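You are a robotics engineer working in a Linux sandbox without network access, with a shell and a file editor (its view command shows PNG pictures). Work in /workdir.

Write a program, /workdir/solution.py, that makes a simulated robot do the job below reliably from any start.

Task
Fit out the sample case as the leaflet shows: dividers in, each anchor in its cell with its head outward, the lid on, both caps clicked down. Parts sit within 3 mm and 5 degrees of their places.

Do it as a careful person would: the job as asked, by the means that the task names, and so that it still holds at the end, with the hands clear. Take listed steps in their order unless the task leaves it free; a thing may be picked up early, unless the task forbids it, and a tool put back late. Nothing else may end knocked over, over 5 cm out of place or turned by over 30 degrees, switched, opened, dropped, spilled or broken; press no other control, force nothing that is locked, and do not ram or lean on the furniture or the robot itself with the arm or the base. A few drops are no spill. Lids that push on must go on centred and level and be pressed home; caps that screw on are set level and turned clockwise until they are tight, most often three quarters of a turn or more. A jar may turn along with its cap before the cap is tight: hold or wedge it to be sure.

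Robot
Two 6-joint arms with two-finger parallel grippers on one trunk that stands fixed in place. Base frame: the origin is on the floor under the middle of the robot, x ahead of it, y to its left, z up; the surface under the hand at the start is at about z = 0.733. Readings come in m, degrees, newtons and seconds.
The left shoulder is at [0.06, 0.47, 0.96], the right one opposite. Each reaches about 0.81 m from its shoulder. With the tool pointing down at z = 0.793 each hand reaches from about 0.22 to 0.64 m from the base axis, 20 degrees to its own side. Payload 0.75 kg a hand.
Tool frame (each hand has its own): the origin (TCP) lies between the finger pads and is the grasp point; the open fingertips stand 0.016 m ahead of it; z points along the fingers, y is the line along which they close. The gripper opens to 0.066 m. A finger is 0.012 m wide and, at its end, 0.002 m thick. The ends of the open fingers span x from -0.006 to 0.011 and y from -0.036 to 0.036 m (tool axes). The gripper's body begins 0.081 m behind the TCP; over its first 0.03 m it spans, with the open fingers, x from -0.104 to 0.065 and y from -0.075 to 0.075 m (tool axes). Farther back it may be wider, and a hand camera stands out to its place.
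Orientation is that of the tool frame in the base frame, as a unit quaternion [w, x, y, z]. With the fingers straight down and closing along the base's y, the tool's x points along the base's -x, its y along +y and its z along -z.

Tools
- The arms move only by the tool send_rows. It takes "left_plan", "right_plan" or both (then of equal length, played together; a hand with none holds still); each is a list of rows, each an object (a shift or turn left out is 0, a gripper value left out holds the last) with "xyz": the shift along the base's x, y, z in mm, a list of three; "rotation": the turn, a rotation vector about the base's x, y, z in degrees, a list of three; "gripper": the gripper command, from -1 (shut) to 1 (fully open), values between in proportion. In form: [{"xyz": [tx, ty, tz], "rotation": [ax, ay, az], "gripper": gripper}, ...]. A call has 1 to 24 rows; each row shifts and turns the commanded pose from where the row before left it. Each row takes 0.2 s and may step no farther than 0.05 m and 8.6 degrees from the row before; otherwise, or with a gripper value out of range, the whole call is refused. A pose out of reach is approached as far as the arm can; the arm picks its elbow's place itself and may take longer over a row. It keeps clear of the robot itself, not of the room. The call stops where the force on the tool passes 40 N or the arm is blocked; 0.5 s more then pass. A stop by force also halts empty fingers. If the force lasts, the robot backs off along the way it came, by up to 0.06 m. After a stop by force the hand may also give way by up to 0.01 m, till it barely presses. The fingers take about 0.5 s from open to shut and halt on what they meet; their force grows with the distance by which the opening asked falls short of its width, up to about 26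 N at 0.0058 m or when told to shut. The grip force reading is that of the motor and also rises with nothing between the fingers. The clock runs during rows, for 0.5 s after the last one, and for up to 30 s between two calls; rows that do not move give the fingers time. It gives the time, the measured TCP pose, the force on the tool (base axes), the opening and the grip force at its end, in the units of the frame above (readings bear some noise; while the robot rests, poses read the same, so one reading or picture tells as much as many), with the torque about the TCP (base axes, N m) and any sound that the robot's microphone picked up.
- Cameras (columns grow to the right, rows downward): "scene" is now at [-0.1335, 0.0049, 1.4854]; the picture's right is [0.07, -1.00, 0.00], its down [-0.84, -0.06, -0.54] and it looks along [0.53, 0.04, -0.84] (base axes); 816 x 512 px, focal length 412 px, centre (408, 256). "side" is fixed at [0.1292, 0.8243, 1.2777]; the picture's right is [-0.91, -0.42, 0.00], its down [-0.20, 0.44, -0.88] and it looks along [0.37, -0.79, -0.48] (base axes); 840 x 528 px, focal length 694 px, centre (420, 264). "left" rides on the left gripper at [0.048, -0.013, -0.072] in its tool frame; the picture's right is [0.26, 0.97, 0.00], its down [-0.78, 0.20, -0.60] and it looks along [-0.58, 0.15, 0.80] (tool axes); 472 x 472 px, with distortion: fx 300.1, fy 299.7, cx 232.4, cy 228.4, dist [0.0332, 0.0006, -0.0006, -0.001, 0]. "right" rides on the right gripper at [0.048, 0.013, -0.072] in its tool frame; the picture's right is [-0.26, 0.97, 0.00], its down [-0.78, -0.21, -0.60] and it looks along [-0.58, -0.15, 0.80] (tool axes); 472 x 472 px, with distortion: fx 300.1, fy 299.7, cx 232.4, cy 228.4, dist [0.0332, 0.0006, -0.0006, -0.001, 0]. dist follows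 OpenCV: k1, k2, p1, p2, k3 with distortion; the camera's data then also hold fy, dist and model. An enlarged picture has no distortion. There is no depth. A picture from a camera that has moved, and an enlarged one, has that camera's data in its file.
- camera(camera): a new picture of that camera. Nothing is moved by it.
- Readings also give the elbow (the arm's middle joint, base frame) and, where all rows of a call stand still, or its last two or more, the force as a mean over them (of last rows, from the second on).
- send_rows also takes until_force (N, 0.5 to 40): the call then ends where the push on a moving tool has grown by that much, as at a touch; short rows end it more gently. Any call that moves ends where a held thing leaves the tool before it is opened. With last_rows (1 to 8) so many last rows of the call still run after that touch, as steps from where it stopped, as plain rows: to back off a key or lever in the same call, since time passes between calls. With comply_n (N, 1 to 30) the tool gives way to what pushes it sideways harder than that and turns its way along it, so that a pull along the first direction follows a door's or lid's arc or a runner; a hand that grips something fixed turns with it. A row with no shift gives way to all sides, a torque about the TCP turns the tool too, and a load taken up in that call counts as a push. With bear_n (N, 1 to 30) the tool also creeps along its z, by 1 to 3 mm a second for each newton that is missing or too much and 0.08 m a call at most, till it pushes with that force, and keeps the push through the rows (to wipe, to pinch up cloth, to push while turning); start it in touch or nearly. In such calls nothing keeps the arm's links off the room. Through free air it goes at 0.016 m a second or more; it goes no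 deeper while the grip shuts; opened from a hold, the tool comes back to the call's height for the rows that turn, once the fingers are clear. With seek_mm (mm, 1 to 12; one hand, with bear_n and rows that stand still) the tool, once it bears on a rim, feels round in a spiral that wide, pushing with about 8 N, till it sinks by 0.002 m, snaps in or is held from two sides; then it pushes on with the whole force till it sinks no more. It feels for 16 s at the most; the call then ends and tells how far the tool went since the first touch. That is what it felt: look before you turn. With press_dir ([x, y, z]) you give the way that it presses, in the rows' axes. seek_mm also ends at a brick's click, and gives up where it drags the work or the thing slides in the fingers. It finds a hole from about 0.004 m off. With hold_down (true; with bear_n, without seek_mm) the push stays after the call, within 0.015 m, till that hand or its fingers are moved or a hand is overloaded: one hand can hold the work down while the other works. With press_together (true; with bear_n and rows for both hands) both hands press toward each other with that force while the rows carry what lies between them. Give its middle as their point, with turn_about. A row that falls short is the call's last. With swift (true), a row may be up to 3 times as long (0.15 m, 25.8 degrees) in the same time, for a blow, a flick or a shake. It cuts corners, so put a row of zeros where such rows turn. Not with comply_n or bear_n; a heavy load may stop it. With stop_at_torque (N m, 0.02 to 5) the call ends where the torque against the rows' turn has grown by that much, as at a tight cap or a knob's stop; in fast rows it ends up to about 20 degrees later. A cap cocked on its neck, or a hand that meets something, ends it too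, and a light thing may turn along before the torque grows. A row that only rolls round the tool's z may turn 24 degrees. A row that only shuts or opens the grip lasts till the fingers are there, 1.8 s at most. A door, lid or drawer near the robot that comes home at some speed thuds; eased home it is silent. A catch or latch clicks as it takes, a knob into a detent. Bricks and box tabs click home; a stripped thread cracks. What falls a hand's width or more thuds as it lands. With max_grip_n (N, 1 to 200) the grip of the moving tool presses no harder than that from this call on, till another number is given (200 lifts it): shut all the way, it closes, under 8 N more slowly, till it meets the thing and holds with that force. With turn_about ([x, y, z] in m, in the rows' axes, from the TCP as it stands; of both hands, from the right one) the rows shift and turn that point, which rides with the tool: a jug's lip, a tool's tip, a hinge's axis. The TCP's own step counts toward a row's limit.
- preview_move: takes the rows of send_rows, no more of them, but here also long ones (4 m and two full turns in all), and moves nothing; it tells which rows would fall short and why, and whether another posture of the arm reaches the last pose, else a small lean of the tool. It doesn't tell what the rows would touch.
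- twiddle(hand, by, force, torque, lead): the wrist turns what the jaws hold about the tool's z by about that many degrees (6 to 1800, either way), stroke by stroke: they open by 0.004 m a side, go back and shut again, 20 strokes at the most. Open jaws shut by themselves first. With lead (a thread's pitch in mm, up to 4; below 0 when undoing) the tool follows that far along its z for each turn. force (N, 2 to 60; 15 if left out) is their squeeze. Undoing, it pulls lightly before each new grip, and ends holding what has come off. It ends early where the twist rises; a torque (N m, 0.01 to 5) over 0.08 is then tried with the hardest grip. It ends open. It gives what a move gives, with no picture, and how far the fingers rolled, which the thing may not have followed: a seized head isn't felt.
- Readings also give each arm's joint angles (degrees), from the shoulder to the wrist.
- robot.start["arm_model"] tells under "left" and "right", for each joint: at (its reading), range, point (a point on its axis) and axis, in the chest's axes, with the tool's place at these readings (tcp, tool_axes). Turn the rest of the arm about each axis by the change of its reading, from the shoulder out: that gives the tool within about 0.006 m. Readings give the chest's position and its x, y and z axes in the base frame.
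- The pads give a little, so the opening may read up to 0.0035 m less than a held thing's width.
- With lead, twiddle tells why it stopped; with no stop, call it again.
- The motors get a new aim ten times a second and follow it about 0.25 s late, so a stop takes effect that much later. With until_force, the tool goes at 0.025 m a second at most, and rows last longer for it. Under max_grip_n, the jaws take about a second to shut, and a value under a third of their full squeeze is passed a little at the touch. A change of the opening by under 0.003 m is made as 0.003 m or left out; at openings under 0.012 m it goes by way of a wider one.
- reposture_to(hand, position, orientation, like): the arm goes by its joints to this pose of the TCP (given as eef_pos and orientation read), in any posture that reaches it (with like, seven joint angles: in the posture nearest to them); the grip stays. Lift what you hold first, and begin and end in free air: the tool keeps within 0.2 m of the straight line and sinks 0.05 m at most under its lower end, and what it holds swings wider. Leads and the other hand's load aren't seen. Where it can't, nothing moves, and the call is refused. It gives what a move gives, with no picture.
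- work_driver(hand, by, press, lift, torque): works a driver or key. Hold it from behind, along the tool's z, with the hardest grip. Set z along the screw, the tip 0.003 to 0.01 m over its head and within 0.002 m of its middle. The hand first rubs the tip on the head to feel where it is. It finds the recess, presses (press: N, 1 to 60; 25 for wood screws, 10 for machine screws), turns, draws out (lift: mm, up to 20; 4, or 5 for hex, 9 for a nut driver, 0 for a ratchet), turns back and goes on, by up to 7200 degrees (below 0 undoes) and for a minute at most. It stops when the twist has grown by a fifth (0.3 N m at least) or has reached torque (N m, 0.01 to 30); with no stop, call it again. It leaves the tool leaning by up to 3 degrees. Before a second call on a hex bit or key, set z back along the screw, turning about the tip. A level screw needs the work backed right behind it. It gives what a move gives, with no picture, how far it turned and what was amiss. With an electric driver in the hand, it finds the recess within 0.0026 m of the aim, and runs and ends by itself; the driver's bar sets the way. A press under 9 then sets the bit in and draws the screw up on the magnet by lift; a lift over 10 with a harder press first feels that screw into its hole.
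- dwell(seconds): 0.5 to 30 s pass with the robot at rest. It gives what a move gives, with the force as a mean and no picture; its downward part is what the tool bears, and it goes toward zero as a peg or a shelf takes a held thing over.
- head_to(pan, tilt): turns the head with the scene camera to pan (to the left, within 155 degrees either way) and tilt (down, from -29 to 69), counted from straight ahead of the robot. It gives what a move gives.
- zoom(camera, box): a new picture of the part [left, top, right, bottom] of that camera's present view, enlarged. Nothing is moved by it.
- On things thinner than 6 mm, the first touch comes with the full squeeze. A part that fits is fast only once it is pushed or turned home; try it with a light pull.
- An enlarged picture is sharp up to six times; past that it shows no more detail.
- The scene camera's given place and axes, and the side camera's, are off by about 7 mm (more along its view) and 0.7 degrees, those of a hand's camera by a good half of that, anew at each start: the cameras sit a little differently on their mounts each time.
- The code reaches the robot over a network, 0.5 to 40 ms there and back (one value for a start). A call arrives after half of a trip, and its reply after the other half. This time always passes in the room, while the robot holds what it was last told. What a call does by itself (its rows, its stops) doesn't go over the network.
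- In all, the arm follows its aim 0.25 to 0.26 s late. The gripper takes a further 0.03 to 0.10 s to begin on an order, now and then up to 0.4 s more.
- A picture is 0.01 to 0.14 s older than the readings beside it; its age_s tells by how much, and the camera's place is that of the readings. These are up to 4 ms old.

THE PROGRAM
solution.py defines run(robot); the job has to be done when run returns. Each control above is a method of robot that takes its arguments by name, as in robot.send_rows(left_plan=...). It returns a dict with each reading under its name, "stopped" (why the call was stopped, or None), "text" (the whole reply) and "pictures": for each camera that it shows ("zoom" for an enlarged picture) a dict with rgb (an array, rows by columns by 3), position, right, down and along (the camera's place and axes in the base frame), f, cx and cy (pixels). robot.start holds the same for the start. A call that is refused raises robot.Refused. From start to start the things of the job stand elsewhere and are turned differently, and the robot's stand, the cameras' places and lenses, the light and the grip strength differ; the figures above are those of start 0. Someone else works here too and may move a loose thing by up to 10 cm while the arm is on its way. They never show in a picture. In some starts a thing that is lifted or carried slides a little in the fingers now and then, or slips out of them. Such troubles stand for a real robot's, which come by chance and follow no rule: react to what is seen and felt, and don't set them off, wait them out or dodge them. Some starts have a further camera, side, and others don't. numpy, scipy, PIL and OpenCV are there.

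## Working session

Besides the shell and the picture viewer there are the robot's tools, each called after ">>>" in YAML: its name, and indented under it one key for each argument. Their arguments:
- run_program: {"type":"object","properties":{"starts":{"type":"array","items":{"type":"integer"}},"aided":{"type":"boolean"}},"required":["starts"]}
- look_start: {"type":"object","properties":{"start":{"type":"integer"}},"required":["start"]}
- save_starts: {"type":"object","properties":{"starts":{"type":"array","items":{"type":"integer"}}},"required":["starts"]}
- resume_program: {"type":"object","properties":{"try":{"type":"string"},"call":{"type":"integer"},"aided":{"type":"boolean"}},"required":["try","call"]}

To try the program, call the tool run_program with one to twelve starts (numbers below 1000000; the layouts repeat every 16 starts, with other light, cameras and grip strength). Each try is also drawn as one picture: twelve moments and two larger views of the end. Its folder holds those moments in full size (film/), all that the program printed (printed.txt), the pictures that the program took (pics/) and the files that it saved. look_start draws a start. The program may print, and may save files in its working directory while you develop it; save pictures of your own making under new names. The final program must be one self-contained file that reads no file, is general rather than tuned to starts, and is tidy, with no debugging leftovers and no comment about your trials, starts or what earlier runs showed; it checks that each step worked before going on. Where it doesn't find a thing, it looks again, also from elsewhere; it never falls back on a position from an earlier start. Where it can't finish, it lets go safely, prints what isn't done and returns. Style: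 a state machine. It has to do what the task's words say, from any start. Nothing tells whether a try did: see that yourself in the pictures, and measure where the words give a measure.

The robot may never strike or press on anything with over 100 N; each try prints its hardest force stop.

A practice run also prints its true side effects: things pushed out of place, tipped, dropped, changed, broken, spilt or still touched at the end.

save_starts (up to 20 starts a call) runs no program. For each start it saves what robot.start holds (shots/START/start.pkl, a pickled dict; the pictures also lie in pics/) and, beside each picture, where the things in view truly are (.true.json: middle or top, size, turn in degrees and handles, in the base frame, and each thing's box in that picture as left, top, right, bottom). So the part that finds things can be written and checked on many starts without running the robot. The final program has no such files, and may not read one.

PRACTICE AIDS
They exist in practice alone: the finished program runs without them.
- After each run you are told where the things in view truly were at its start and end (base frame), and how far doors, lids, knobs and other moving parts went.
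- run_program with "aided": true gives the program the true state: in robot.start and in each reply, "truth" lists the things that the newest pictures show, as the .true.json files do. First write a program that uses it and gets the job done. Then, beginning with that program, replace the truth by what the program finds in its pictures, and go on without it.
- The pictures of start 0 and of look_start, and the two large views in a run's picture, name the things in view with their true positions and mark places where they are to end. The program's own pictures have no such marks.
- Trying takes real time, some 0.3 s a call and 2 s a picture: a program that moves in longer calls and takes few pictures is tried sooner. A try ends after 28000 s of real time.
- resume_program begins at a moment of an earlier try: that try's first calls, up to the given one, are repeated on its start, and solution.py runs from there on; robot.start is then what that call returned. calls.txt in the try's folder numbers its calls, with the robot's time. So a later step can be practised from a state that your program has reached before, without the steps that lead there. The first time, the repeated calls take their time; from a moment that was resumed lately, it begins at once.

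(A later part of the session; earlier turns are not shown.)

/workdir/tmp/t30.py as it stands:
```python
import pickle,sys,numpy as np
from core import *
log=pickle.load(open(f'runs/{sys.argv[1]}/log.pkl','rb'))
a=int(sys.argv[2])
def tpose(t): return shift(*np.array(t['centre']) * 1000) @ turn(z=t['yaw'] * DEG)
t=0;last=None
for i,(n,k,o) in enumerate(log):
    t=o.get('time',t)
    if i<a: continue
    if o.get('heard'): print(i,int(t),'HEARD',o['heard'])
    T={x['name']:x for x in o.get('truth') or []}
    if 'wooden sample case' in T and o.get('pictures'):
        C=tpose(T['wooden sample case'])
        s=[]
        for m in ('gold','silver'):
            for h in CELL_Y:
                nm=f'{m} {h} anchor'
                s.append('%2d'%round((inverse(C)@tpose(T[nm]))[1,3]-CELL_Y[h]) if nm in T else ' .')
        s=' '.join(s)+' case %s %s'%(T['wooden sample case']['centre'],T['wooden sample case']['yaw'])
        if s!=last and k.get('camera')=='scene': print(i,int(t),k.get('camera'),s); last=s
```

```bash
cd /workdir && ./py tmp/t30.py 025_start123 1250 | cut -c1-120;  awk '$1>=1330 && $1<=1375' runs/025_start123/printed.txt | cut -c1-200; for s in 112 113 114 115 117 118 119 120 121; do grep -E "pressed|SOUND|CLICKED" runs/025_start$s/printed.txt | awk '{printf "%s ", ($3=="pressed")?$4:($3=="SOUND"?$5:"|")}'; echo; done
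```

```text
1251 1874 scene -1 -3  0  1 -1  0  3  1 -1  0 case [0.376, 0.044, 0.764] -90.0
1369 2051 HEARD snap
1370 2053 HEARD pop
1374 2056 scene  2  0  2 -4  2  2  4  3  1  2 case [0.373, 0.044, 0.764] -89.0
1416 2113 scene  3  0  2 -4  2  2  4  3  1  2 case [0.373, 0.044, 0.764] -89.0
1468 2179 HEARD snap
1332 1992 look l first cap 0.85 0.89 0.80 1.00 0.00 1.00 dh [-0.2  0.2  0.   0.1  0.1 -0.1] grip [ 0.5  1.1 -0.6  0.   4.6  0. ]
1332 1992   sink (-0.7999999999999972,) [0.2 0.4 2.1 0.3 0.2 2.1]
1333 1996   go [383. -85.  62.] miss [0.3 0.2 2.9 0.2 0.1 0.1]
1336 1996 look l first cap 0.85 0.90 0.79 1.00 0.00 1.00 dh [ 0.1 -0.1  0.1 -0.1 -0.  -0.1] grip [ 0.5  1.1 -0.6  0.   5.1  0. ]
1336 1996   sink (-1,) [0.2 0.3 2.  0.2 0.2 2. ]
1339 2002   pressed 5 None [382.43 -83.97  65.55] [[376.3, -76.8, 800.3], [376.6, -77.3, 800.8], [376.2, -76.7, 801.1]] [-3.9, 7.0, 9.6]
1342 2002 look l first cap 0.85 0.89 0.82 1.00 0.00 1.00 dh [ 0.3 -0.2 -0.1  0.1  0.   0.1] grip [ 0.5  1.1 -0.6  0.   5.7  0. ]
1343 2007   gap 32.9 -> 32.8 0.0
1344 2009   go [383. -85.  96.] miss [-0.1 -0.3 -2.7  0.4  0.2  0.2]
1347 2009 look l first cap 0.87 0.89 0.80 0.99 0.00 0.17 dh [ 0.4  0.3 -0.  -0.1 -0.  -0. ]
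1347 2009 SEATED first cap [0.6 1.2 0.  0.6 1.2 0. ] true None roll 0
1349 2018   go [290. 520. 300.] miss [ 0.1 -0.7 -2.3 -0.   0.3  0.1]
1350 2019   go [ 292. -520.  300.] miss [-0.1 -0.3  0.3 -0.1  0.1 -0. ]
1351 2024   go [387. -81. 105.] miss [-0.3  0.1  1.7 -0.6 -0.3 -0. ]
1354 2024 look r first cap 0.81 0.87 0.82 0.97 0.74 0.50 dh [-0.2  0.7 -0.6 -0.2 -0.1 -0. ]
1357 2024 look r first cap 0.80 0.87 0.81 0.94 0.72 0.55 dh [-0.   0.2  0.1 -0.1 -0.   0. ]
1358 2033   go [386. -80.  79.] miss [ 0.1 -0.1  1.2 -0.6 -0.4  0.2]
1361 2033 look r first cap 0.81 0.86 0.80 0.83 0.61 0.55 dh [-0.2  0.   0.4 -0.1 -0.1 -0.1]
1362 2038   go [386. -80.  71.] miss [ 1.1  0.8  3.6 -0.1 -0.3  0.2]
1365 2042   pressed 14 None [387.05 -79.38  74.77] [[379.0, -79.0, 816.0], [378.8, -79.0, 816.3], [378.8, -79.0, 816.3]] [-4.9, -5.1, 17.7]
1368 2048   pressed 22 None [386.37 -80.08  75.06] [[379.8, -79.8, 815.8], [378.5, -79.5, 816.4], [378.1, -79.7, 816.6]] [-0.2, 0.7, 21.5]
1369 2051    SOUND heard: snap
1370 2053    SOUND heard: pop
1371 2054   pressed 29 None [386.18 -80.48  74.76] [[378.5, -79.8, 815.2], [377.9, -80.1, 816.3], [377.9, -80.1, 816.3]] [-1.7, -0.9, 26.0]
1372 2056   go [386. -80. 105.] miss [ 0.7  0.5 -0.1 -0.3  0.2 -0.1]
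1375 2056 look r first cap 0.61 0.55 0.51 0.57 0.78 0.50 dh [-0.4 -0.2  1.   0.1  0.3  0.3]
1375 2056 CLICKED first cap right None [-0.3  0.1 -0.  -0.3  0.1 -0. ]
1375 2056 SEAT second cap left [-0. -0.] roll 0
5 snap 14 | 5 14 snap 22 | 
5 5 snap 14 | 5 14 snap 22 | 
5 5 snap 14 | 5 snap 14 | 
5 5 snap 14 | 5 14 snap 22 | 
5 5 5 14 22 snap 29 | 5 14 snap 22 | 
5 5 14 snap 22 | 5 14 snap 22 | 
5 5 5 snap 14 | snap 14 | 
5 14 snap 22 | 5 14 snap 22 | 
5 5 snap 14 | 5 14 snap 22 | 
```

```bash
cd /workdir && wc -l src/*.py && cat src/10_head.py && cat src/60_arm.py
```

```text
   145 src/10_head.py
   212 src/20_models.py
   298 src/30_vision.py
    99 src/40_overview.py
   130 src/50_chain.py
   251 src/60_arm.py
   223 src/70_parts.py
   293 src/80_bench.py
   243 src/85_plans.py
   203 src/88_work.py
   201 src/90_job.py
  2298 total
"""Fits out the anchor sample case: dividers, anchors, lid and caps.

Every part has a small solid model. Its outline is fitted to the camera pictures, which gives the poses of
the parts and of the hands in one table-level frame. The soft arms are steered by those poses.
Lengths are in mm; angles are in radians unless a name or docstring says degrees.
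"""
import collections
import contextlib
import copy
import itertools

import cv2
import numpy as np
from scipy.linalg import block_diag
from scipy.optimize import linear_sum_assignment
from scipy.spatial import ConvexHull
from scipy.spatial.transform import Rotation

# ---------------------------------------------------------------------------------------------- poses

DEG = np.pi / 180
UP = np.array([0.0, 0.0, 1.0])


def pose_of(position=(0, 0, 0), axes=None):
    pose = np.eye(4)
    pose[:3, 3] = position
    if axes is not None:
        pose[:3, :3] = axes
    return pose


def shift(x=0.0, y=0.0, z=0.0):
    return pose_of((x, y, z))


def rotation(vector):
    return cv2.Rodrigues(np.array(vector, float))[0]


def turn(x=0.0, y=0.0, z=0.0):
    return pose_of(axes=rotation((x, y, z)))


def rotvec(axes):
    return Rotation.from_matrix(axes[:3, :3]).as_rotvec()


def inverse(pose):
    return pose_of(-pose[:3, :3].T @ pose[:3, 3], pose[:3, :3].T)


def apply(pose, points):
    return np.asarray(points, float) @ pose[:3, :3].T + pose[:3, 3]


def difference(goal, pose):
    """The shift and the turn, both in the outer axes, that take pose to goal."""
    return np.r_[goal[:3, 3] - pose[:3, 3], rotvec(goal[:3, :3] @ pose[:3, :3].T)]


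def moved(pose, step):
    """The counterpart of difference: moved(pose, difference(goal, pose)) is goal."""
    return pose_of(pose[:3, 3] + step[:3], rotation(step[3:]) @ pose[:3, :3])


def raised(pose, height):
    return shift(z=height) @ pose


def bearing(vector):
    return np.arctan2(vector[1], vector[0])


def yaw_of(pose):
    return bearing(pose[:2, 0])


def roll_of(pose):
    return np.arctan2(pose[2, 1], pose[2, 2])


def flat(pose):
    """The pose, let down level onto the table."""
    return shift(*pose[:2, 3]) @ turn(z=yaw_of(pose))


def wrap(angle):
    return (angle + np.pi) % (2 * np.pi) - np.pi


def norm(vector):
    return float(np.linalg.norm(vector))


def unit(vector):
    return np.asarray(vector, float) / max(norm(vector), 1e-12)


def first(entry):
    return entry[0]


def spread(x=0.0, y=0.0, z=0.0, rx=0.0, ry=0.0, rz=0.0):
    """Standard deviations or tolerances of a pose, given in mm and degrees."""
    return np.array([x, y, z, rx * DEG, ry * DEG, rz * DEG])


class Frame:
    """A pose that is counted from a parent frame, or from the table if it has none."""

    def __init__(self, pose=None, parent=None):
        self.pose = np.eye(4) if pose is None else pose
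        self.parent = parent

    def world(self):
        return self.pose if self.parent is None else self.parent.world() @ self.pose

    def place(self, world, parent=None):
        self.parent = parent
        self.pose = world if parent is None else inverse(parent.world()) @ world

    @contextlib.contextmanager
    def imagined_at(self, world):
        pose, parent = self.pose, self.parent
        self.place(world)
        yield
        self.pose, self.parent = pose, parent

    def level_axes(self):
        """Takes a small shift and turn in the frame's own axes to a step, as nudge takes it."""
        world = self.world()
        axes = (turn(z=-yaw_of(world)) @ world)[:3, :3]
        return block_diag(axes, np.linalg.inv(np.column_stack([[1, 0, 0], axes[1], axes[2]])))

    def nudge(self, step):
        """Shifts the frame ahead, to its left and straight up, and changes its roll, pitch and yaw."""
        world = self.world()
        level = turn(z=yaw_of(world))[:3, :3]
        self.place(moved(world, np.r_[level @ step[:3], level @ [0, *step[4:]]]) @ turn(x=step[3]), self.parent)

    def lineage(self):
        return [self] + ([] if self.parent is None else self.parent.lineage())


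# ----------------------------------------------------------------------------------------------- arms

PINCH = shift(5.4, 0, FINGERTIP)  # the point between the fingertips, in the tool's frame
MAX_CORRECTION = spread(2.5, 2.5, 2.5, 0.8, 0.8, 0.8)  # how far a hand may be from where its calibration puts it
FIRST_GAIN = 0.9  # the share of a miss that is made up for while the commanded pose is known only roughly


class Setback(Exception):
    """A step has not worked out."""


class Link:
    """The robot's controls, its latest readings, and how many clicks it has heard."""

    def __init__(self, robot):
        self.robot, self.readings, self.clicks = robot, robot.start, 0

    def act(self, control, **arguments):
        try:
            self.readings = getattr(self.robot, control)(**arguments)
        except self.robot.Refused as refusal:
            raise Setback(f"{control} was refused: {refusal}") from refusal
        self.clicks += any(sound in str(self.readings.get("heard")) for sound in ("snap", "click"))
        return self.readings

    def picture(self, camera, part=None):
        """A picture without distortion of a camera's whole view, or of a part of it."""
        height, width = self.robot.start["pictures"][camera]["rgb"].shape[:2]
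        return self.robot.zoom(camera=camera, box=part or [0, 0, width, height])["pictures"]["zoom"]


class Drive:
    """Takes an arm's joints to given angles in spite of their sag and friction."""

    FRICTION = np.array([0.23, 0.71, 0.41, 0.07, 0.06, 0.30]) * DEG
    STIFFNESS = np.array([43, 265, 227, 10, 37, 10]) * 1000  # N mm per radian

    def __init__(self, link, side):
        self.link, self.side, self.chain = link, side, Chain(link.robot.start, side)
        self.command, self.gain = self.command_for(self.joints()), FIRST_GAIN

    def reading(self, name):
        return np.array(self.link.readings[f"{self.side}_{name}"])

    def pose(self):
        return pose_of(self.reading("eef_pos") * 1000,
                       Rotation.from_quat(np.roll(self.reading("orientation"), -1)).as_matrix())

    def joints(self):
        return self.chain.refine(self.pose(), self.reading("joint angles")[JOINTS] * DEG)

    def command_for(self, joints, heading=0.0):
        """The pose to ask for so that the joints, coming along with the given signs, stop at these angles."""
        pose, rates = self.chain.forward(joints)
        hand = WRIST_BEHIND * np.cross(rates[3:].T, pose[:3, 2])[:, 2] / 300
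        wrist = rates[2] / 300 - hand
        sag = [0, 0.833 * wrist[1] - 0.342 * wrist[2] + 0.103 * hand[1] - 0.175,
               0.601 * wrist[2] + 0.442 * hand[2] + 0.06, 0.74 * hand[3], 0, 0]
        return self.chain.forward(joints + np.array(sag) * DEG + heading * self.FRICTION)[0]

    def rows_to(self, command):
        step, self.command = difference(command, self.command), command
        count = int(max(norm(step[:3]) / 48, norm(step[3:]) / (8.4 * DEG))) + 1
        return [{"xyz": (step[:3] / count).tolist(), "rotation": (step[3:] / count / DEG).tolist()}
                for _ in range(count)]

    def rows_along(self, path):
        reached, heading, rows = self.joints(), np.zeros(6), []
        for joints in path:
            moving = np.abs(joints - reached) > 0.03 * DEG
            heading, reached = np.where(moving, np.sign(joints - reached), heading), np.where(moving, joints, reached)
            rows += self.rows_to(self.command_for(joints, heading))
        return rows

    def send(self, rows, **options):
        """Plays the rows. Where they end early, the commanded pose is known only roughly afterwards."""
        for first in range(0, len(rows), 24):
            reply = self.link.act("send_rows", **{f"{self.side}_plan": rows[first:first + 24]}, **options)
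            reason = reply["stopped"] or ("out of reach" if "out of reach" in reply["text"] else None)
            if reason:
                self.command, self.gain = self.pose(), FIRST_GAIN
                raise Setback(f"the {self.side} arm stopped: {reason}")

    def trim(self, wanted):
        """Learns from the miss at the end of a move through free air."""
        miss = difference(self.pose(), self.chain.forward(wanted)[0])
        limit = spread(16, 16, 16, 3, 3, 3) * self.gain ** 2
        self.command = moved(self.command, np.clip(miss * self.gain, -limit, limit))
        self.gain = max(0.25, self.gain * 0.7)


class Arm:
    """An arm with its hand and camera, steered in the table's frame."""

    def __init__(self, link, side):
        self.link, self.side, self.sign = link, side, 1 if side == "left" else -1
        self.drive = Drive(link, side)
        self.calibration, self.correction = Calibration(self.drive.chain), np.zeros(6)
        self.hand, self.forearm = Body("hand", palm_shape()), Body("forearm", forearm_shape())
        self.fingers = [Body("finger", finger_shape(k, UNKNOWN, 1.0), parent=self.hand) for k in (-1, 1)]
        self.bodies = [self.hand, self.forearm] + self.fingers
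        picture = link.picture(side)
        self.camera = Camera(side, picture, inverse(self.drive.pose()) @ given_pose(picture), self.hand)
        self.plan, self.grip, self.calibrated = None, Frame(PINCH, self.hand), False
        self.update()

    @property
    def chain(self):
        return self.calibration.chain

    @property
    def gap(self):
        return float(self.drive.reading("finger_gap")) * 1000

    @property
    def held(self):
        return self.plan.part if self.plan else None

    def feels(self, width):
        """Whether the shut fingers have stopped on something that wide."""
        return max(0.8, width - 4.5) < self.gap < width + 2

    def pinches(self):
        return self.gap > 0.8 and self.drive.reading("finger_force") > 5

    def update(self):
        self.hand.pose = moved(self.chain.forward(self.drive.joints())[0], self.correction)
        for k, finger in zip((-1, 1), self.fingers):
            finger.pose = shift(y=k * self.gap / 2)
        wrist = wrist_of(self.hand.pose)
        back = unit(self.drive.reading("elbow") * 1000 - USUAL_TABLE_HEIGHT * UP - wrist)
        self.forearm.pose = shift(*wrist) @ turn(z=bearing(back)) @ turn(y=-np.arcsin(back[2]))

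    def seen_at(self, covariance):
        """Takes over the hand's pose as just fitted, as far as the joints' readings allow.

        With a covariance, in the hand's axes, the pose is trusted enough to learn from it.
        """
        joints, axes = self.drive.joints(), block_diag(self.hand.pose[:3, :3], self.hand.pose[:3, :3])
        if covariance is not None:
            self.calibration.learn(joints, self.hand.pose, axes @ covariance @ axes.T)
        miss, grip = difference(self.hand.pose, self.chain.forward(joints)[0]), self.grip.world()
        self.correction = miss / max(1, np.abs(miss / MAX_CORRECTION).max())
        self.update()
        self.grip.place(grip, self.hand)

    def view(self, points=None):
        """The whole view of the hand's camera, or a close-up of some points."""
        return View(self.camera, self.link.picture(self.side, None if points is None else self.camera.box_around(points)))

    def within_reach(self, pose):
        """The pose, drawn toward the shoulder if the arm would have to stretch out for it."""
        inward = unit((self.chain.shoulder - wrist_of(pose)) * [1, 1, 0])
        return shift(*inward * max(0, self.chain.stretch(pose) - 594)) @ pose

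    def path(self, goals, pace, start=None):
        """Joint angles, one set for each row, on straight lines through the goals, slowing down at each."""
        path = [self.drive.joints() if start is None else self.chain.solve(start)]
        for goal in (moved(goal, -self.correction) for goal in goals):
            first, last = path[-1], self.chain.solve(goal)
            origin = self.chain.forward(first)[0]
            way = difference(goal, origin)
            count = int(max(norm(way[:3]) / pace, max(norm(way[3:]), abs(last - first)[5]) / (5.5 * DEG))) + 2
            for share in (1 - np.cos(np.pi * np.arange(1, count) / count)) / 2:
                joints = first + (last - first) * share
                pose = pose_of(origin[:3, 3] + way[:3] * share, self.chain.forward(joints)[0][:3, :3])
                path.append(self.chain.solve(pose) if self.chain.stretch(pose) < 595 else joints)
            path.append(last)
        return path[1:]

    def level_stops(self, start, end, depth=2):
        """Waypoints between two poses, with which a leaning hand does not tip its load as it turns."""
        axes = self.chain.forward((self.chain.solve(start) + self.chain.solve(end)) / 2)[0][:3, :3]
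        tip = np.cross(axes @ unit(start[2, :3] + end[2, :3]), UP)
        middle = self.within_reach(pose_of((start + end)[:3, 3] / 2, rotation(unit(tip) * np.arcsin(norm(tip))) @ axes))
        if not depth or norm(tip) < 0.1 or self.chain.strain(middle) > 1.5:
            return []
        return [*self.level_stops(start, middle, depth - 1), middle, *self.level_stops(middle, end, depth - 1)]

    def go(self, *goals, gap=None, pace=28, free=True):
        """Moves the hand through the goals, by about pace mm a row. free tells that it will touch nothing."""
        path = self.path(goals, pace)
        rows = self.drive.rows_along(path) + [{}, {}]
        if gap is not None:
            rows[0]["gripper"] = 2 * gap / FULL_GAP - 1
        self.play(rows)
        if free:
            self.drive.trim(path[-1])

    def is_at(self, goal, points, tolerance):
        """Whether points of the hand's frame are within the tolerance (level, upright) of their places at the goal."""
        miss = apply(self.hand.pose, points) - apply(goal, points)
        return np.linalg.norm(miss[:, :2], axis=1).max() < tolerance[0] and np.abs(miss[:, 2]).max() < tolerance[1]

    def settle(self, goal, points, tolerance):
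        """Goes to a goal nearby, with a few more tries if the readings show a miss."""
        for _ in range(4):
            self.go(goal, pace=6)
            if self.is_at(goal, points, tolerance):
                break

    def press(self, force):
        """Presses straight down with the fingertips, by about force N, and eases off."""
        joints = self.drive.joints()
        pose, rates = self.drive.chain.forward(joints)
        give = rates.T @ np.r_[-UP, np.cross(pose[:3, :3] @ PINCH[:3, 3], -UP)] / Drive.STIFFNESS
        forces = np.linspace(0, force, int(force / 2.5) + 2)
        for stroke, heading in ((forces, np.sign(give)), (forces[::-2], 0.0), ([0], 0.0)):
            self.play([row for step in stroke
                       for row in self.drive.rows_to(self.drive.command_for(joints + give * step, heading))] + [{}])

    def hold(self, plan):
        """From now on the plan's part moves with the hand, by way of the grip, in which it may slide."""
        self.plan, self.grip.pose = plan, PINCH
        plan.part.place(plan.part.world(), self.grip)

    def rise(self, height):
        goal = self.within_reach(raised(self.hand.pose, height))
        self.go(goal, pace=8, free=False)
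        if goal[2, 3] - self.hand.pose[2, 3] > max(12, 0.4 * height):
            raise Setback(f"the {self.side} hand does not come free")

    def set_gap(self, gap):
        self.play([{"gripper": 2 * gap / FULL_GAP - 1}, {}])

    def play(self, rows, **options):
        try:
            self.drive.send(rows, **options)
        finally:
            self.update()

    def park_pose(self):
        """Out of the way, with the camera looking across the table between the open fingers."""
        return shift(290, self.sign * 520, 300) @ downward(self.sign * 108 * DEG)

    def find_camera(self):
        """Measures where the camera sits on the hand, from how it sees the fingers."""
        fingers = [Body("finger", finger_shape(k, BLACK), shift(y=k * self.gap / 2), self.hand) for k in (-1, 1)]
        view, given, results = self.view(), self.camera.pose, []
        for offset in sorted(itertools.product((0, -11, 11, -22, 22), (0, -11, 11, -22, 22), (0, -14, 14)), key=norm):
            self.camera.pose = given @ shift(*offset)
            Fit([view], fingers, fingers, {self.camera: spread(8, 8, 8)}, 12)
            fit = Fit([view], fingers, fingers, {self.camera: spread(5, 5, 5, 0.3, 0.3, 0.3)}, 4)
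            results.append((fit.share(), self.camera.pose))
            if fit.share() > 0.7:
                break
        share, pose = max(results, key=first)
        self.camera.pose = pose if share > 0.4 else given
        return share > 0.4
```

```bash
cd /workdir && cat src/70_parts.py && cat src/85_plans.py
```

```text
# ---------------------------------------------------------------------------------------------- parts

HALF_TURN = turn(z=np.pi)
QUARTER_TURNS = [turn(z=k * np.pi / 2) for k in range(4)]
SLIDES = [spread(x=-5), spread(x=5)]
CELL_LEANS = (0, -9, 9, -17, 17, -24, 24, -32)  # degrees by which a hand may lean along a cell
ANY_COLOUR = range(WOOD, PAPER)

Grasp = collections.namedtuple("Grasp", "pose width gap cost")
Grasp.__doc__ = "The hand's pose in a part's frame, the part's width there, the opening to come with, and a handicap."


def pinch(point, yaw, lean=0, depth=3.0):
    """The hand's pose with its fingertips a little past a point, leaning about the line along which it closes.

    The angles are in degrees.
    """
    return shift(*point) @ downward(yaw * DEG, lean * DEG) @ shift(z=depth) @ inverse(PINCH)


def perches_on(heights, half_length):
    """The steps that lift each end of a part by one of the heights."""
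    return [spread(z=(a + b) / 2, ry=(a - b) / (2 * half_length) / DEG) for a in heights for b in heights]


class Part(Body):
    """A thing on the table. Its pose counts only while it is found, and so is the thing that it lies in.

    pattern, height and turns tell how to search an overview for it, and lies how it may rest on a spot found so.
    seats are the poses in the case in which it is where it belongs; entry is the height over a seat at which it
    begins to go in, and slack how far the fingers open to leave it there.
    play is how far a look may correct its pose, strays are the ways in which it may have shifted unseen, and
    perches those in which it may have stuck over its seat.
    """

    pattern, height, turns, lies = None, 0, 36, [np.eye(4)]
    seats, symmetries, entry, slack = [], [np.eye(4)], 0, 14
    play, strays, perches = spread(0.5, 0.5, rz=0.5), SLIDES, []

    def __init__(self, name, shape):
        super().__init__(name, shape)
        self.found = False
        self.bounds = Shape([(UNKNOWN, box(*zip(shape.low, shape.high)))]).wireframe(15)

    def known(self):
        return all(frame.found for frame in self.lineage() if isinstance(frame, Part))

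    def middle(self):
        return apply(self.world(), (self.shape.low + self.shape.high) / 2)

    def corners(self, margin=0.0):
        return apply(self.world(), box(*zip(self.shape.low - margin, self.shape.high + margin)))

    def ends(self):
        """The points of the part that must be right when it goes into its seat."""
        return np.array([[self.shape.low[0], 0, 0], [self.shape.high[0], 0, 0]])

    def miss(self, seat):
        """How far the ends of a part that lies in the case are from their places in a seat."""
        return min((apply(self.pose, self.ends()) - apply(seat @ symmetry, self.ends())
                    for symmetry in self.symmetries), key=norm)

    def sits_in(self, seat):
        return isinstance(self.parent, Case) and self.found and np.abs(self.miss(seat)).max() < 2.6

    def seated(self):
        return any(self.sits_in(seat) for seat in self.seats)

    def grasps(self, final):
        """The ways to take it: for putting it into its seat if final, else for setting it down elsewhere."""
        return []

    def hand_for(self, target, grasp, final):
        """The pose of a hand that holds the part so, when the part is at its target."""
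        return target @ grasp


class Leaflet(Part):
    pattern = [(ANY_COLOUR, [patch(222, 40)])]
    lies = [turn(z=k * np.pi / 2) @ shift(x=-40) for k in (-1, 1)]


class Case(Part):
    pattern, height, lies = [((FELT,), [patch(CASE_X - 14, CASE_Y - 14)])], 21, QUARTER_TURNS

    def grasps(self, final):
        spots = [((x, k * (CASE_Y - WALL / 2)), 0) for x in (-80, -50, -20, 20, 50, 80) for k in (-1, 1)]
        spots += [((k * (CASE_X - WALL / 2), y), 90) for y in (-66, -38, 38, 66) for k in (-1, 1)]
        return [Grasp(pinch((*point, RIM - depth), yaw + flip, lean), WALL, gap, abs(lean) / 100 + cost)
                for point, yaw in spots for flip in (0, 180) for lean in (0, -12, 12, -25, 25, -38)
                for depth, gap, cost in ((15, 26, 0), (5, 18, 1.5))]

    @staticmethod
    def viewpoints():
        """The poses of an open hand in which its camera looks into all the cells."""
        return [Grasp(side @ shift(55 - 5.5 * lean, 0, 290) @ downward(0, lean * DEG), 0, FULL_GAP, abs(lean) / 100)
                for side in (np.eye(4), HALF_TURN) for lean in (0, 10, -10, -20)]

    @staticmethod
    def distances(points):
        """How far points of the case's frame lie outside its outline, seen from above."""
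        sizes = np.abs(points[..., :2])
        return np.minimum(*[np.linalg.norm(np.maximum(sizes - half, 0), axis=-1)
                            for half in ([CASE_X, CASE_Y], [PIN_X + 9, 12])])


class Rack(Part):
    pattern = [((RED,), [patch(CROSS_HALF, 9, y=-52)]), ((WHITE,), [patch(LONG_HALF, 48, y=13)])]
    height, lies = 22, QUARTER_TURNS


class Divider(Part):
    symmetries, entry = [np.eye(4), HALF_TURN], RIM - FLOOR
    play = spread(0.5, 0.1, rx=0.3, rz=0.05)

    def __init__(self, rack, slot):
        self.cross = slot == 0
        if self.cross:
            super().__init__("cross divider", divider_shape(RED, CROSS_HALF, GROOVES, True))
            self.seats = [shift(z=FLOOR) @ turn(z=np.pi / 2)]
        else:
            super().__init__(f"long divider {slot}", divider_shape(WHITE, LONG_HALF, (0.0,), False))
            self.seats = [shift(y=y, z=FLOOR) for y in GROOVES]
        self.pose, self.parent, self.found = shift(y=RACK_PITCH * (slot - 2), z=RACK_FLOOR), rack, True
        self.perches = perches_on((0, 8, 16, 24, 30), self.shape.high[0])

    def grasps(self, final):
        return [Grasp(pinch((x, 0, DIVIDER_HEIGHT - 11), yaw, lean), 3, 17, abs(lean) / 60 + abs(x) / 100)
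                for x in ((0, -36, 36) if self.cross else (-20, 20, -40, 40))
                for yaw in (0, 180) for lean in (0, -10, 10, -20, 20, -30)]


class Anchor(Part):
    height, turns = 10, 24
    entry, slack = RIM - FLOOR, 3.2
    perches = [spread(y=y, z=z, ry=k * z) for y in (-4, 4) for z, k in ((0, 0), (10, -1), (10, 1))]

    # The rolls, in degrees, in which it is sought. It is set aside with the first and seated with the last:
    # a hook that lies flat would roll away at the least jolt, so it gets its heavy side turned down.
    ROLLS = {"eye": (0, -60, 60, 0), "hook": (-50, 0, -180, -125, -75)}

    def __init__(self, metal, head):
        super().__init__(f"{METAL_NAME[metal]} {head} anchor", anchor_shape(metal, head))
        self.metal, self.pattern = metal, [((metal,), [patch(46, 4.5)])]
        self.round, rolls = head not in self.ROLLS, self.ROLLS.get(head, [0])
        self.play = spread(0.5, 0.5, rx=0 if self.round else 1, rz=0.5)
        self.strays = SLIDES + [spread(y=y, rx=0 if self.round else -5 * y) for y in (-5, 5)]
        self.waist = min(0, WASHER_AT[head] - 21)  # where it is best taken
        self.shank = WASHER_AT[head] - 16 - self.waist  # how much nearer to the head it can be taken
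        self.lies = [side @ lying_anchor(head, roll) for roll in dict.fromkeys(rolls) for side in (np.eye(4), HALF_TURN)]
        outward = turn(z=np.pi * (CELL_X[metal] < 0))
        self.seats = [shift(CELL_X[metal], CELL_Y[head], FLOOR) @ outward @ lying_anchor(head, rolls[-1])]

    def sits_in(self, seat):
        return isinstance(self.parent, Case) and self.found and np.all(np.abs(self.miss(seat)) < [9, 13, 5])

    def off_centre(self):
        """How far it lies from the middle of its cell, along the cell and across it."""
        return self.miss(self.seats[0]).mean(axis=0)[:2]

    def grasps(self, final):
        """The hand may be tilted about the anchor's axis: to get at it, or to roll it on the way."""
        roll = roll_of(self.world())
        to_roll = 0 if self.round else wrap(roll_of((self.seats if final else self.lies)[0]) - roll) / DEG
        if final:
            tilts = (0, -15, 15, -28, 28) if self.round else [-to_roll]
            ways = [0], CELL_LEANS, [tilt for tilt in tilts if abs(tilt) < 38]
        else:
            ways = (0, -20, self.shank), range(-54, 37, 6), range(-45, 46, 5)
        return [Grasp(turn(x=tilt * DEG - roll) @ pinch((self.waist + x, 0, 0), yaw, lean, 3.5 - abs(tilt) / 30),
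                      2 * SLEEVE_RADIUS, 30 - abs(tilt) / 4,
                      abs(lean) / 100 + max(abs(tilt), abs(tilt + to_roll)) / 30 + abs(x) / 60)
                for yaw, x, lean, tilt in itertools.product((0, 180), *ways)]

    def touches(self):
        """The ways to put the fingertips on top of it."""
        upright = turn(x=-roll_of(self.world()))
        return [Grasp(upright @ pinch((self.waist, 0, SLEEVE_RADIUS + 5 * np.sin(abs(lean) * DEG)), yaw, lean, 0),
                      0, 3.5, abs(lean) / 40) for yaw in (0, 180) for lean in CELL_LEANS]

    def hand_for(self, target, grasp, final):
        """The anchor is rolled on from its target as far as it takes to spare the hand a needless or a great tilt."""
        tilt = wrap(roll_of(target) - np.arctan2(-grasp[1, 2], -grasp[2, 2]))
        limit = 0 if final or self.round else 30 * DEG
        return target @ turn(x=np.clip(tilt, -limit, limit) - tilt) @ grasp


class Lid(Part):
    pattern = [((RED,), [patch(LID_X, 2, y=k * (LID_Y - 4)) for k in (-1, 1)]
                + [patch(2, LID_Y, x=k * (LID_X - 4)) for k in (-1, 1)])]
    height, turns = 3, 90
    pane = Shape([(UNKNOWN, box((0.5 - LID_X, LID_X - 0.5), (0.5 - LID_Y, LID_Y - 0.5), (0.5, LID_PANE - 0.1)))])
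    seats, symmetries, entry, slack = [shift(z=RIM)], [np.eye(4), HALF_TURN], PIN_TOP - RIM, 18
    perches = perches_on((0, PIN_TOP - RIM), PIN_X)

    def grasps(self, final):
        ways = [(90, 2 * HANDLE_X, 32, 0), (0, 2 * HANDLE_Y, FULL_GAP, 1)]
        return [Grasp(pinch((0, 0, HANDLE_TOP - 9), yaw + flip, lean), width, gap, cost + abs(lean) / 60)
                for yaw, width, gap, cost in ways for flip in (0, 180) for lean in range(-48, 37, 6)]


class Cap(Part):
    pattern, height, turns = [((BLACK,), [lathe([(0, 8)], 2)])], 10, 1
    seats = [shift(x=k * PIN_X, z=RIM + LID_PANE) for k in (-1, 1)]
    symmetries, entry = [turn(z=yaw * DEG) for yaw in range(0, 360, 30)], PIN_TOP - RIM - LID_PANE
    play, perches = spread(0.5, 0.5), [spread(z=z) for z in (0, 5, 10)]

    def ends(self):
        return np.array([[0, 0, 0], [0, 0, 10]])

    def sits_in(self, seat):
        return isinstance(self.parent, Case) and self.found and np.all(np.abs(self.miss(seat)) < [3.5, 3.5, 9])

    def grasps(self, final):
        return [Grasp(pinch((0, 0, 10), yaw, lean), 2 * CAP_RADIUS, 36, abs(lean) / 50)
                for yaw in range(0, 360, 15) for lean in ((0, -12, 12, -24) if final else range(-55, 41, 5))]

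    def touches(self):
        """The ways to put the fingertips on top of it."""
        return [Grasp(pinch((0, 0, CAP_HEIGHT), yaw, lean, depth=0), 0, 0, abs(lean) / 15)
                for yaw in range(0, 360, 15) for lean in (0, -10, 10, -20, 20)]


# ---------------------------------------------------------------------------------------------- plans

Plan = collections.namedtuple("Plan", "arm part grasp target final")
Plan.__doc__ = "Which arm takes which part how, and its target: a seat in the case if final, else a pose on the table."

MAX_STRAIN = 1.13


class Planner:
    """Chooses grasps, places and ways that the arms can manage without touching anything else."""

    def __init__(self, bench):
        self.bench, self.arms = bench, bench.arms
        self.palm = palm_shape().wireframe(14)
        self.fingers = {k: finger_shape(k, BLACK).wireframe(4) for k in (-1, 1)}

    def free_arms(self):
        return [arm for arm in self.arms if not arm.held]

    def hand_points(self, gap):
        return np.vstack([self.palm] + [points + [0, k * gap / 2, 0] for k, points in self.fingers.items()])

    def clearance(self, points, ignore=(), limit=20.0):
        """How near the points come to the things on the table and to the robot's platform."""
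        return min(body.shape.distance(apply(inverse(body.world()), points), limit)
                   for body in self.bench.scenery() + [self.bench.platform] if body not in ignore)

    def effort(self, arm, pose, gap, ignore):
        """What speaks against holding the hand so: strain and lack of room."""
        strain = arm.chain.strain(pose)
        if strain > MAX_STRAIN:
            return np.inf
        points = apply(pose, self.hand_points(gap))
        room = min(self.clearance(points, ignore), points[:len(self.palm), 2].min())
        return strain ** 2 + max(0, 1 - room / 8) ** 2 * 3 if room > 0 else np.inf

    def picks(self, part, grasps, count=100, ignore=()):
        """The cheapest ways to get at a part, each as its cost, the arm and the grasp."""
        for arm in self.arms:
            if arm.held is part:
                return [(0, arm, arm.plan.grasp._replace(pose=inverse(part.world()) @ arm.hand.pose))]
        picks = []
        for grasp, arm in itertools.product(sorted(grasps, key=lambda grasp: grasp.cost), self.free_arms()):
            if len(picks) == count and grasp.cost > picks[-1][0]:
                break
            cost = grasp.cost + self.effort(arm, part.world() @ grasp.pose, grasp.gap, [part, *ignore])
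            if cost < np.inf:
                picks = sorted(picks + [(cost, arm, grasp)], key=first)[:count]
        return picks

    def plans(self, part, targets, final):
        """Yields the ways to take a part to targets, given as (handicap, pose), the easiest first.

        The poses are seats in the case if final, else they are counted from the table.
        """
        picks = self.picks(part, part.grasps(final), 100 if final else 16)
        options = sorted(((cost + handicap, arm, grasp, target) for cost, arm, grasp in picks
                          for handicap, target in targets), key=first)
        ready = []
        for cost, arm, grasp, target in options:
            while ready and ready[0][0] <= cost:
                yield ready.pop(0)[1]
            if final:
                put = raised(part.hand_for(self.bench.case.world() @ target, grasp.pose, final), 24)
            else:
                put = part.hand_for(target, grasp.pose, final)
            cost += self.effort(arm, put, grasp.width if final else grasp.gap, [part])
            cost += 0.03 * norm(difference(put, part.world() @ grasp.pose)[3:])
            if cost < np.inf:
                ready = sorted(ready + [(cost, Plan(arm, part, grasp, target, final))], key=first)
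        yield from (plan for _, plan in ready)

    def seats_for(self, part, case_pose):
        """The free seats for a part. Of two loose caps, each gets the pin on its side."""
        seats = self.bench.free_seats(part)
        if isinstance(part, Cap) and all(cap.found for cap in self.bench.caps):
            side = part.middle()[1] - np.mean([cap.middle()[1] for cap in self.bench.caps])
            return [max(seats, key=lambda seat: side * (case_pose @ seat)[1, 3])]
        return seats

    def seat_plan(self, part, seats=None):
        seats = seats or self.seats_for(part, self.bench.case.pose)
        return next(self.plans(part, [(0, seat @ symmetry) for seat in seats for symmetry in part.symmetries], True), None)

    def touch_plan(self, part):
        """A way to put the fingertips on a part that is in its seat."""
        for _, arm, grasp in self.picks(part, part.touches()):
            return Plan(arm, part, grasp, next(filter(part.sits_in, part.seats)), True)
        raise Setback(f"no hand reaches the {part.name}")

    def viewpoint(self):
        """An arm that is to look into the case, and the pose of its hand for that."""
        case = self.bench.case
        for _, arm, grasp in self.picks(case, case.viewpoints(), 1):
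            return arm, case.world() @ grasp.pose
        raise Setback("no hand can look into the case")

    def free_places(self, part, keep_clear):
        """Poses on the table, with handicaps, in which a part is easy to take and off the patches to keep clear."""
        taken = np.float32(~self.bench.table)
        taken[:cells_of([225, 0])[0]] = 1
        for other in self.bench.found():
            if other is not part:
                paint(taken, other.corners(12 if other.shape.high[2] > 25 else 0), 1)
        for points in keep_clear:
            paint(taken, points, 1)
        room = cv2.distanceTransform(np.uint8(taken == 0), cv2.DIST_L2, 5) * GRID_STEP
        spots = np.array(list(itertools.product(range(260, 720, 10), range(-600, 601, 10))), float)
        stretch = np.min([np.linalg.norm(spots - arm.chain.shoulder[:2], axis=1) for arm in self.arms], axis=0)
        way = np.linalg.norm(spots - part.middle()[:2], axis=1)
        places, (length, width) = [], part.shape.high[:2] - [0, 10]
        footprint = box(np.linspace(-length, length, 7), np.linspace(-width, width, 7), [0])
        for yaw in np.arange(-180, 180, 30) * DEG:
            heading = turn(z=yaw_of(part.world()) + yaw)
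            covered = spots[:, None] + apply(heading, footprint)[:, :2]
            free = np.minimum(room[cells_of(covered)].min(axis=1) + 10, room[cells_of(spots)])
            cost = way / 500 + np.maximum(0, 50 - free) / 15 + np.maximum(0, stretch - 490) / 60
            cost[(free < 30) | (way < 25) | (stretch > 700) | (stretch < 240)] = np.inf
            while cost.min() < np.inf:
                places.append((cost.min(), shift(*spots[cost.argmin()]) @ heading @ part.lies[0]))
                cost[np.linalg.norm(spots - spots[cost.argmin()], axis=1) < 55] = np.inf
        return places

    def aside_plan(self, part, case_poses, keep_clear=()):
        """A way to set a part down so that it can go on to one of its seats once the case is in its last pose.

        Failing that, it is a way to bring the part nearer, or to remove a neighbour that keeps the hands from it.
        """
        case, lid = self.bench.case, self.bench.lid
        if not self.picks(part, part.grasps(False), 1):
            neighbour, hand = self.hindrance(part, len(keep_clear))
            return self.aside_plan(neighbour, case_poses, [*keep_clear, hand])
        places = self.free_places(part, [*keep_clear, *(apply(pose, patch(PIN_X + 20, CASE_Y + 20)) for pose in case_poses)])
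        if isinstance(part, Cap) and lid.parent is case:
            places += [(1, lid.world() @ shift(x, y, LID_PANE) @ turn(z=yaw * DEG))
                       for x in (-40, 40) for y in (-50, 50) for yaw in range(0, 360, 30)]
        seats, fallback, dead_ends = self.seats_for(part, case_poses[-1]), None, []
        for plan in self.plans(part, places, False):
            if all(norm(difference(plan.target, other) / spread(150, 150, 30, 40, 40, 40)) > 1 for other in dead_ends):
                with part.imagined_at(plan.target), case.imagined_at(case_poses[-1]):
                    if self.seat_plan(part, seats):
                        return plan
                fallback = fallback or plan
                dead_ends += [plan.target @ symmetry for symmetry in part.symmetries]
        if not fallback:
            raise Setback(f"there is no place for the {part.name}")
        return fallback

    def hindrance(self, part, depth):
        """The small part that lies most in the way of taking a part, and the points of the hand that would take it."""
        others = [other for other in self.bench.scenery()
                  if isinstance(other, (Anchor, Cap)) and other.parent is None and other is not part]
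        picks = self.picks(part, part.grasps(False), 1, others)
        if not picks or depth > 2:
            raise Setback(f"no hand reaches the {part.name}")
        _, _, grasp = picks[0]
        hand = apply(part.world() @ grasp.pose, self.hand_points(grasp.gap))
        return min(others, key=lambda other: other.shape.distance(apply(inverse(other.world()), hand), 20)), hand

    def route(self, arm, goal):
        """Waypoints to a goal: up, across at the lowest height that is clear, and down."""
        points, start = self.hand_points(arm.gap), arm.hand.pose
        if arm.held:
            points = np.vstack([points, apply(arm.grip.pose @ arm.held.pose, arm.held.bounds)])
        routes = []
        for height in (65, 90, 120, 160, 210):
            up, over = (arm.within_reach(raised(pose, max(0, height - apply(pose, points)[:, 2].min())))
                        for pose in (start, goal))
            across = [*arm.level_stops(up, over), over] if arm.held else [over]
            poses = [arm.chain.forward(joints)[0] for joints in arm.path(across, 40, up)]
            routes.append((self.clearance(np.vstack([apply(pose, points) for pose in poses])), [up, *across]))
            if routes[-1][0] > 14:
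                break
        return max(routes, key=first)[1]

    # Moving the case

    def case_stretch(self, pose):
        """How far the arms must stretch, leaning the hands a little, to fill the case at a pose."""
        def stretch(part_middles, points, give):
            arm = min(self.arms, key=lambda arm: norm(arm.chain.shoulder - np.mean(part_middles, axis=0)))
            offsets = np.abs(apply(inverse(pose), arm.chain.shoulder) - points)[:, :2]
            return np.linalg.norm(np.maximum(offsets - give, 0), axis=1).max()

        bench = self.bench
        return max(stretch([anchor.middle() for anchor in bench.anchors[:1]], patch(55.5, 72), (55, 0)),
                   stretch([bench.rack.middle()], patch(0, 54), (55, 0)),
                   stretch([bench.rack.middle()], patch(0, 0), (0, 35)))

    def case_way(self):
        """The poses through which to slide the case into reach, and the small parts that lie in that way."""
        bench, start = self.bench, self.bench.case.world()
        others = [part for part in bench.found() if bench.case not in part.lineage()]
        outlines = [apply(part.world(), part.bounds[part.bounds[:, 2] == part.shape.low[2]]) for part in others]
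        points, firsts = np.vstack(outlines), np.cumsum([0] + [len(outline) for outline in outlines[:-1]])
        small = np.array([isinstance(part, (Anchor, Cap)) for part in others])

        def gaps(pose):
            return np.minimum.reduceat(Case.distances(apply(inverse(pose), points)), firsts)

        def cost_of(goal, margin=0):
            cells, feet = apply(goal, patch(55.5, 72)), apply(goal, patch(CASE_X - 30 - margin, CASE_Y - 35 - margin))
            if cells[:, 0].min() < 274 - margin or not bench.table[cells_of(feet)].all():
                return np.inf
            return max(self.case_stretch(goal), 545) + norm(difference(goal, start) / spread(40, 40, 40, 10, 10, 10))

        goals = [shift(x, y) @ turn(z=yaw_of(start) + yaw * DEG)
                 for x in range(345, 430, 8) for y in range(-80, 101, 10) for yaw in range(-90, 91, 10)]
        inertia = 8 if len(bench.group(bench.case)) == 1 else 20
        best, margins = (cost_of(start, 12) - inertia, [start], []), np.minimum(gaps(start) - 2, 12)
        for cost, goal in sorted(((cost_of(goal), goal) for goal in goals), key=first):
            if cost >= best[0]:
                break
            for lag, swerve in ((1, 0), (2, 0), (0.6, 0), (1, -40), (1, 40)):
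                way = [shift(y=swerve * np.sin(t * np.pi))
                       @ moved(start, difference(goal, start) * np.repeat([t, t ** lag], 3)) for t in np.arange(11) / 10]
                blocking = (np.min([gaps(pose) for pose in way], axis=0) < margins) | (gaps(goal) < 20)
                total = cost + 4 * blocking.sum() + abs(lag - 1) + abs(swerve) / 10
                if total < best[0] and not np.any(blocking & ~small):
                    best = total, way, list(itertools.compress(others, blocking))
        return best[1:]

    def case_plan(self, way):
        """The hold on a wall of the case with which an arm gets farthest along a way, and that part of the way."""
        case, options = self.bench.case, []
        for arm, grasp in itertools.product(self.free_arms(), case.grasps(False)):
            count = next((i for i, pose in enumerate(way) if arm.chain.stretch(pose @ grasp.pose) > 595), len(way))
            if count > 2:
                lever = np.cross(grasp.pose[:3, 3], unit((inverse(way[0]) @ way[count - 1] @ grasp.pose - grasp.pose)[:3, 3]))
                options.append((grasp.cost + abs(lever[2]) / 80 + (len(way) - count) / 2, arm, grasp, count))
        best_cost, best = np.inf, None
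        for cost, arm, grasp, count in sorted(options, key=first):
            for i in (0, count - 1, count // 2):
                if cost < best_cost:
                    with case.imagined_at(way[i]):
                        cost += self.effort(arm, way[i] @ grasp.pose, grasp.gap, [case]) / 2
            if cost < best_cost:
                best_cost, best = cost, Plan(arm, case, grasp, way[:count], False)
        if not best:
            raise Setback("no hand reaches the case")
        return best
```

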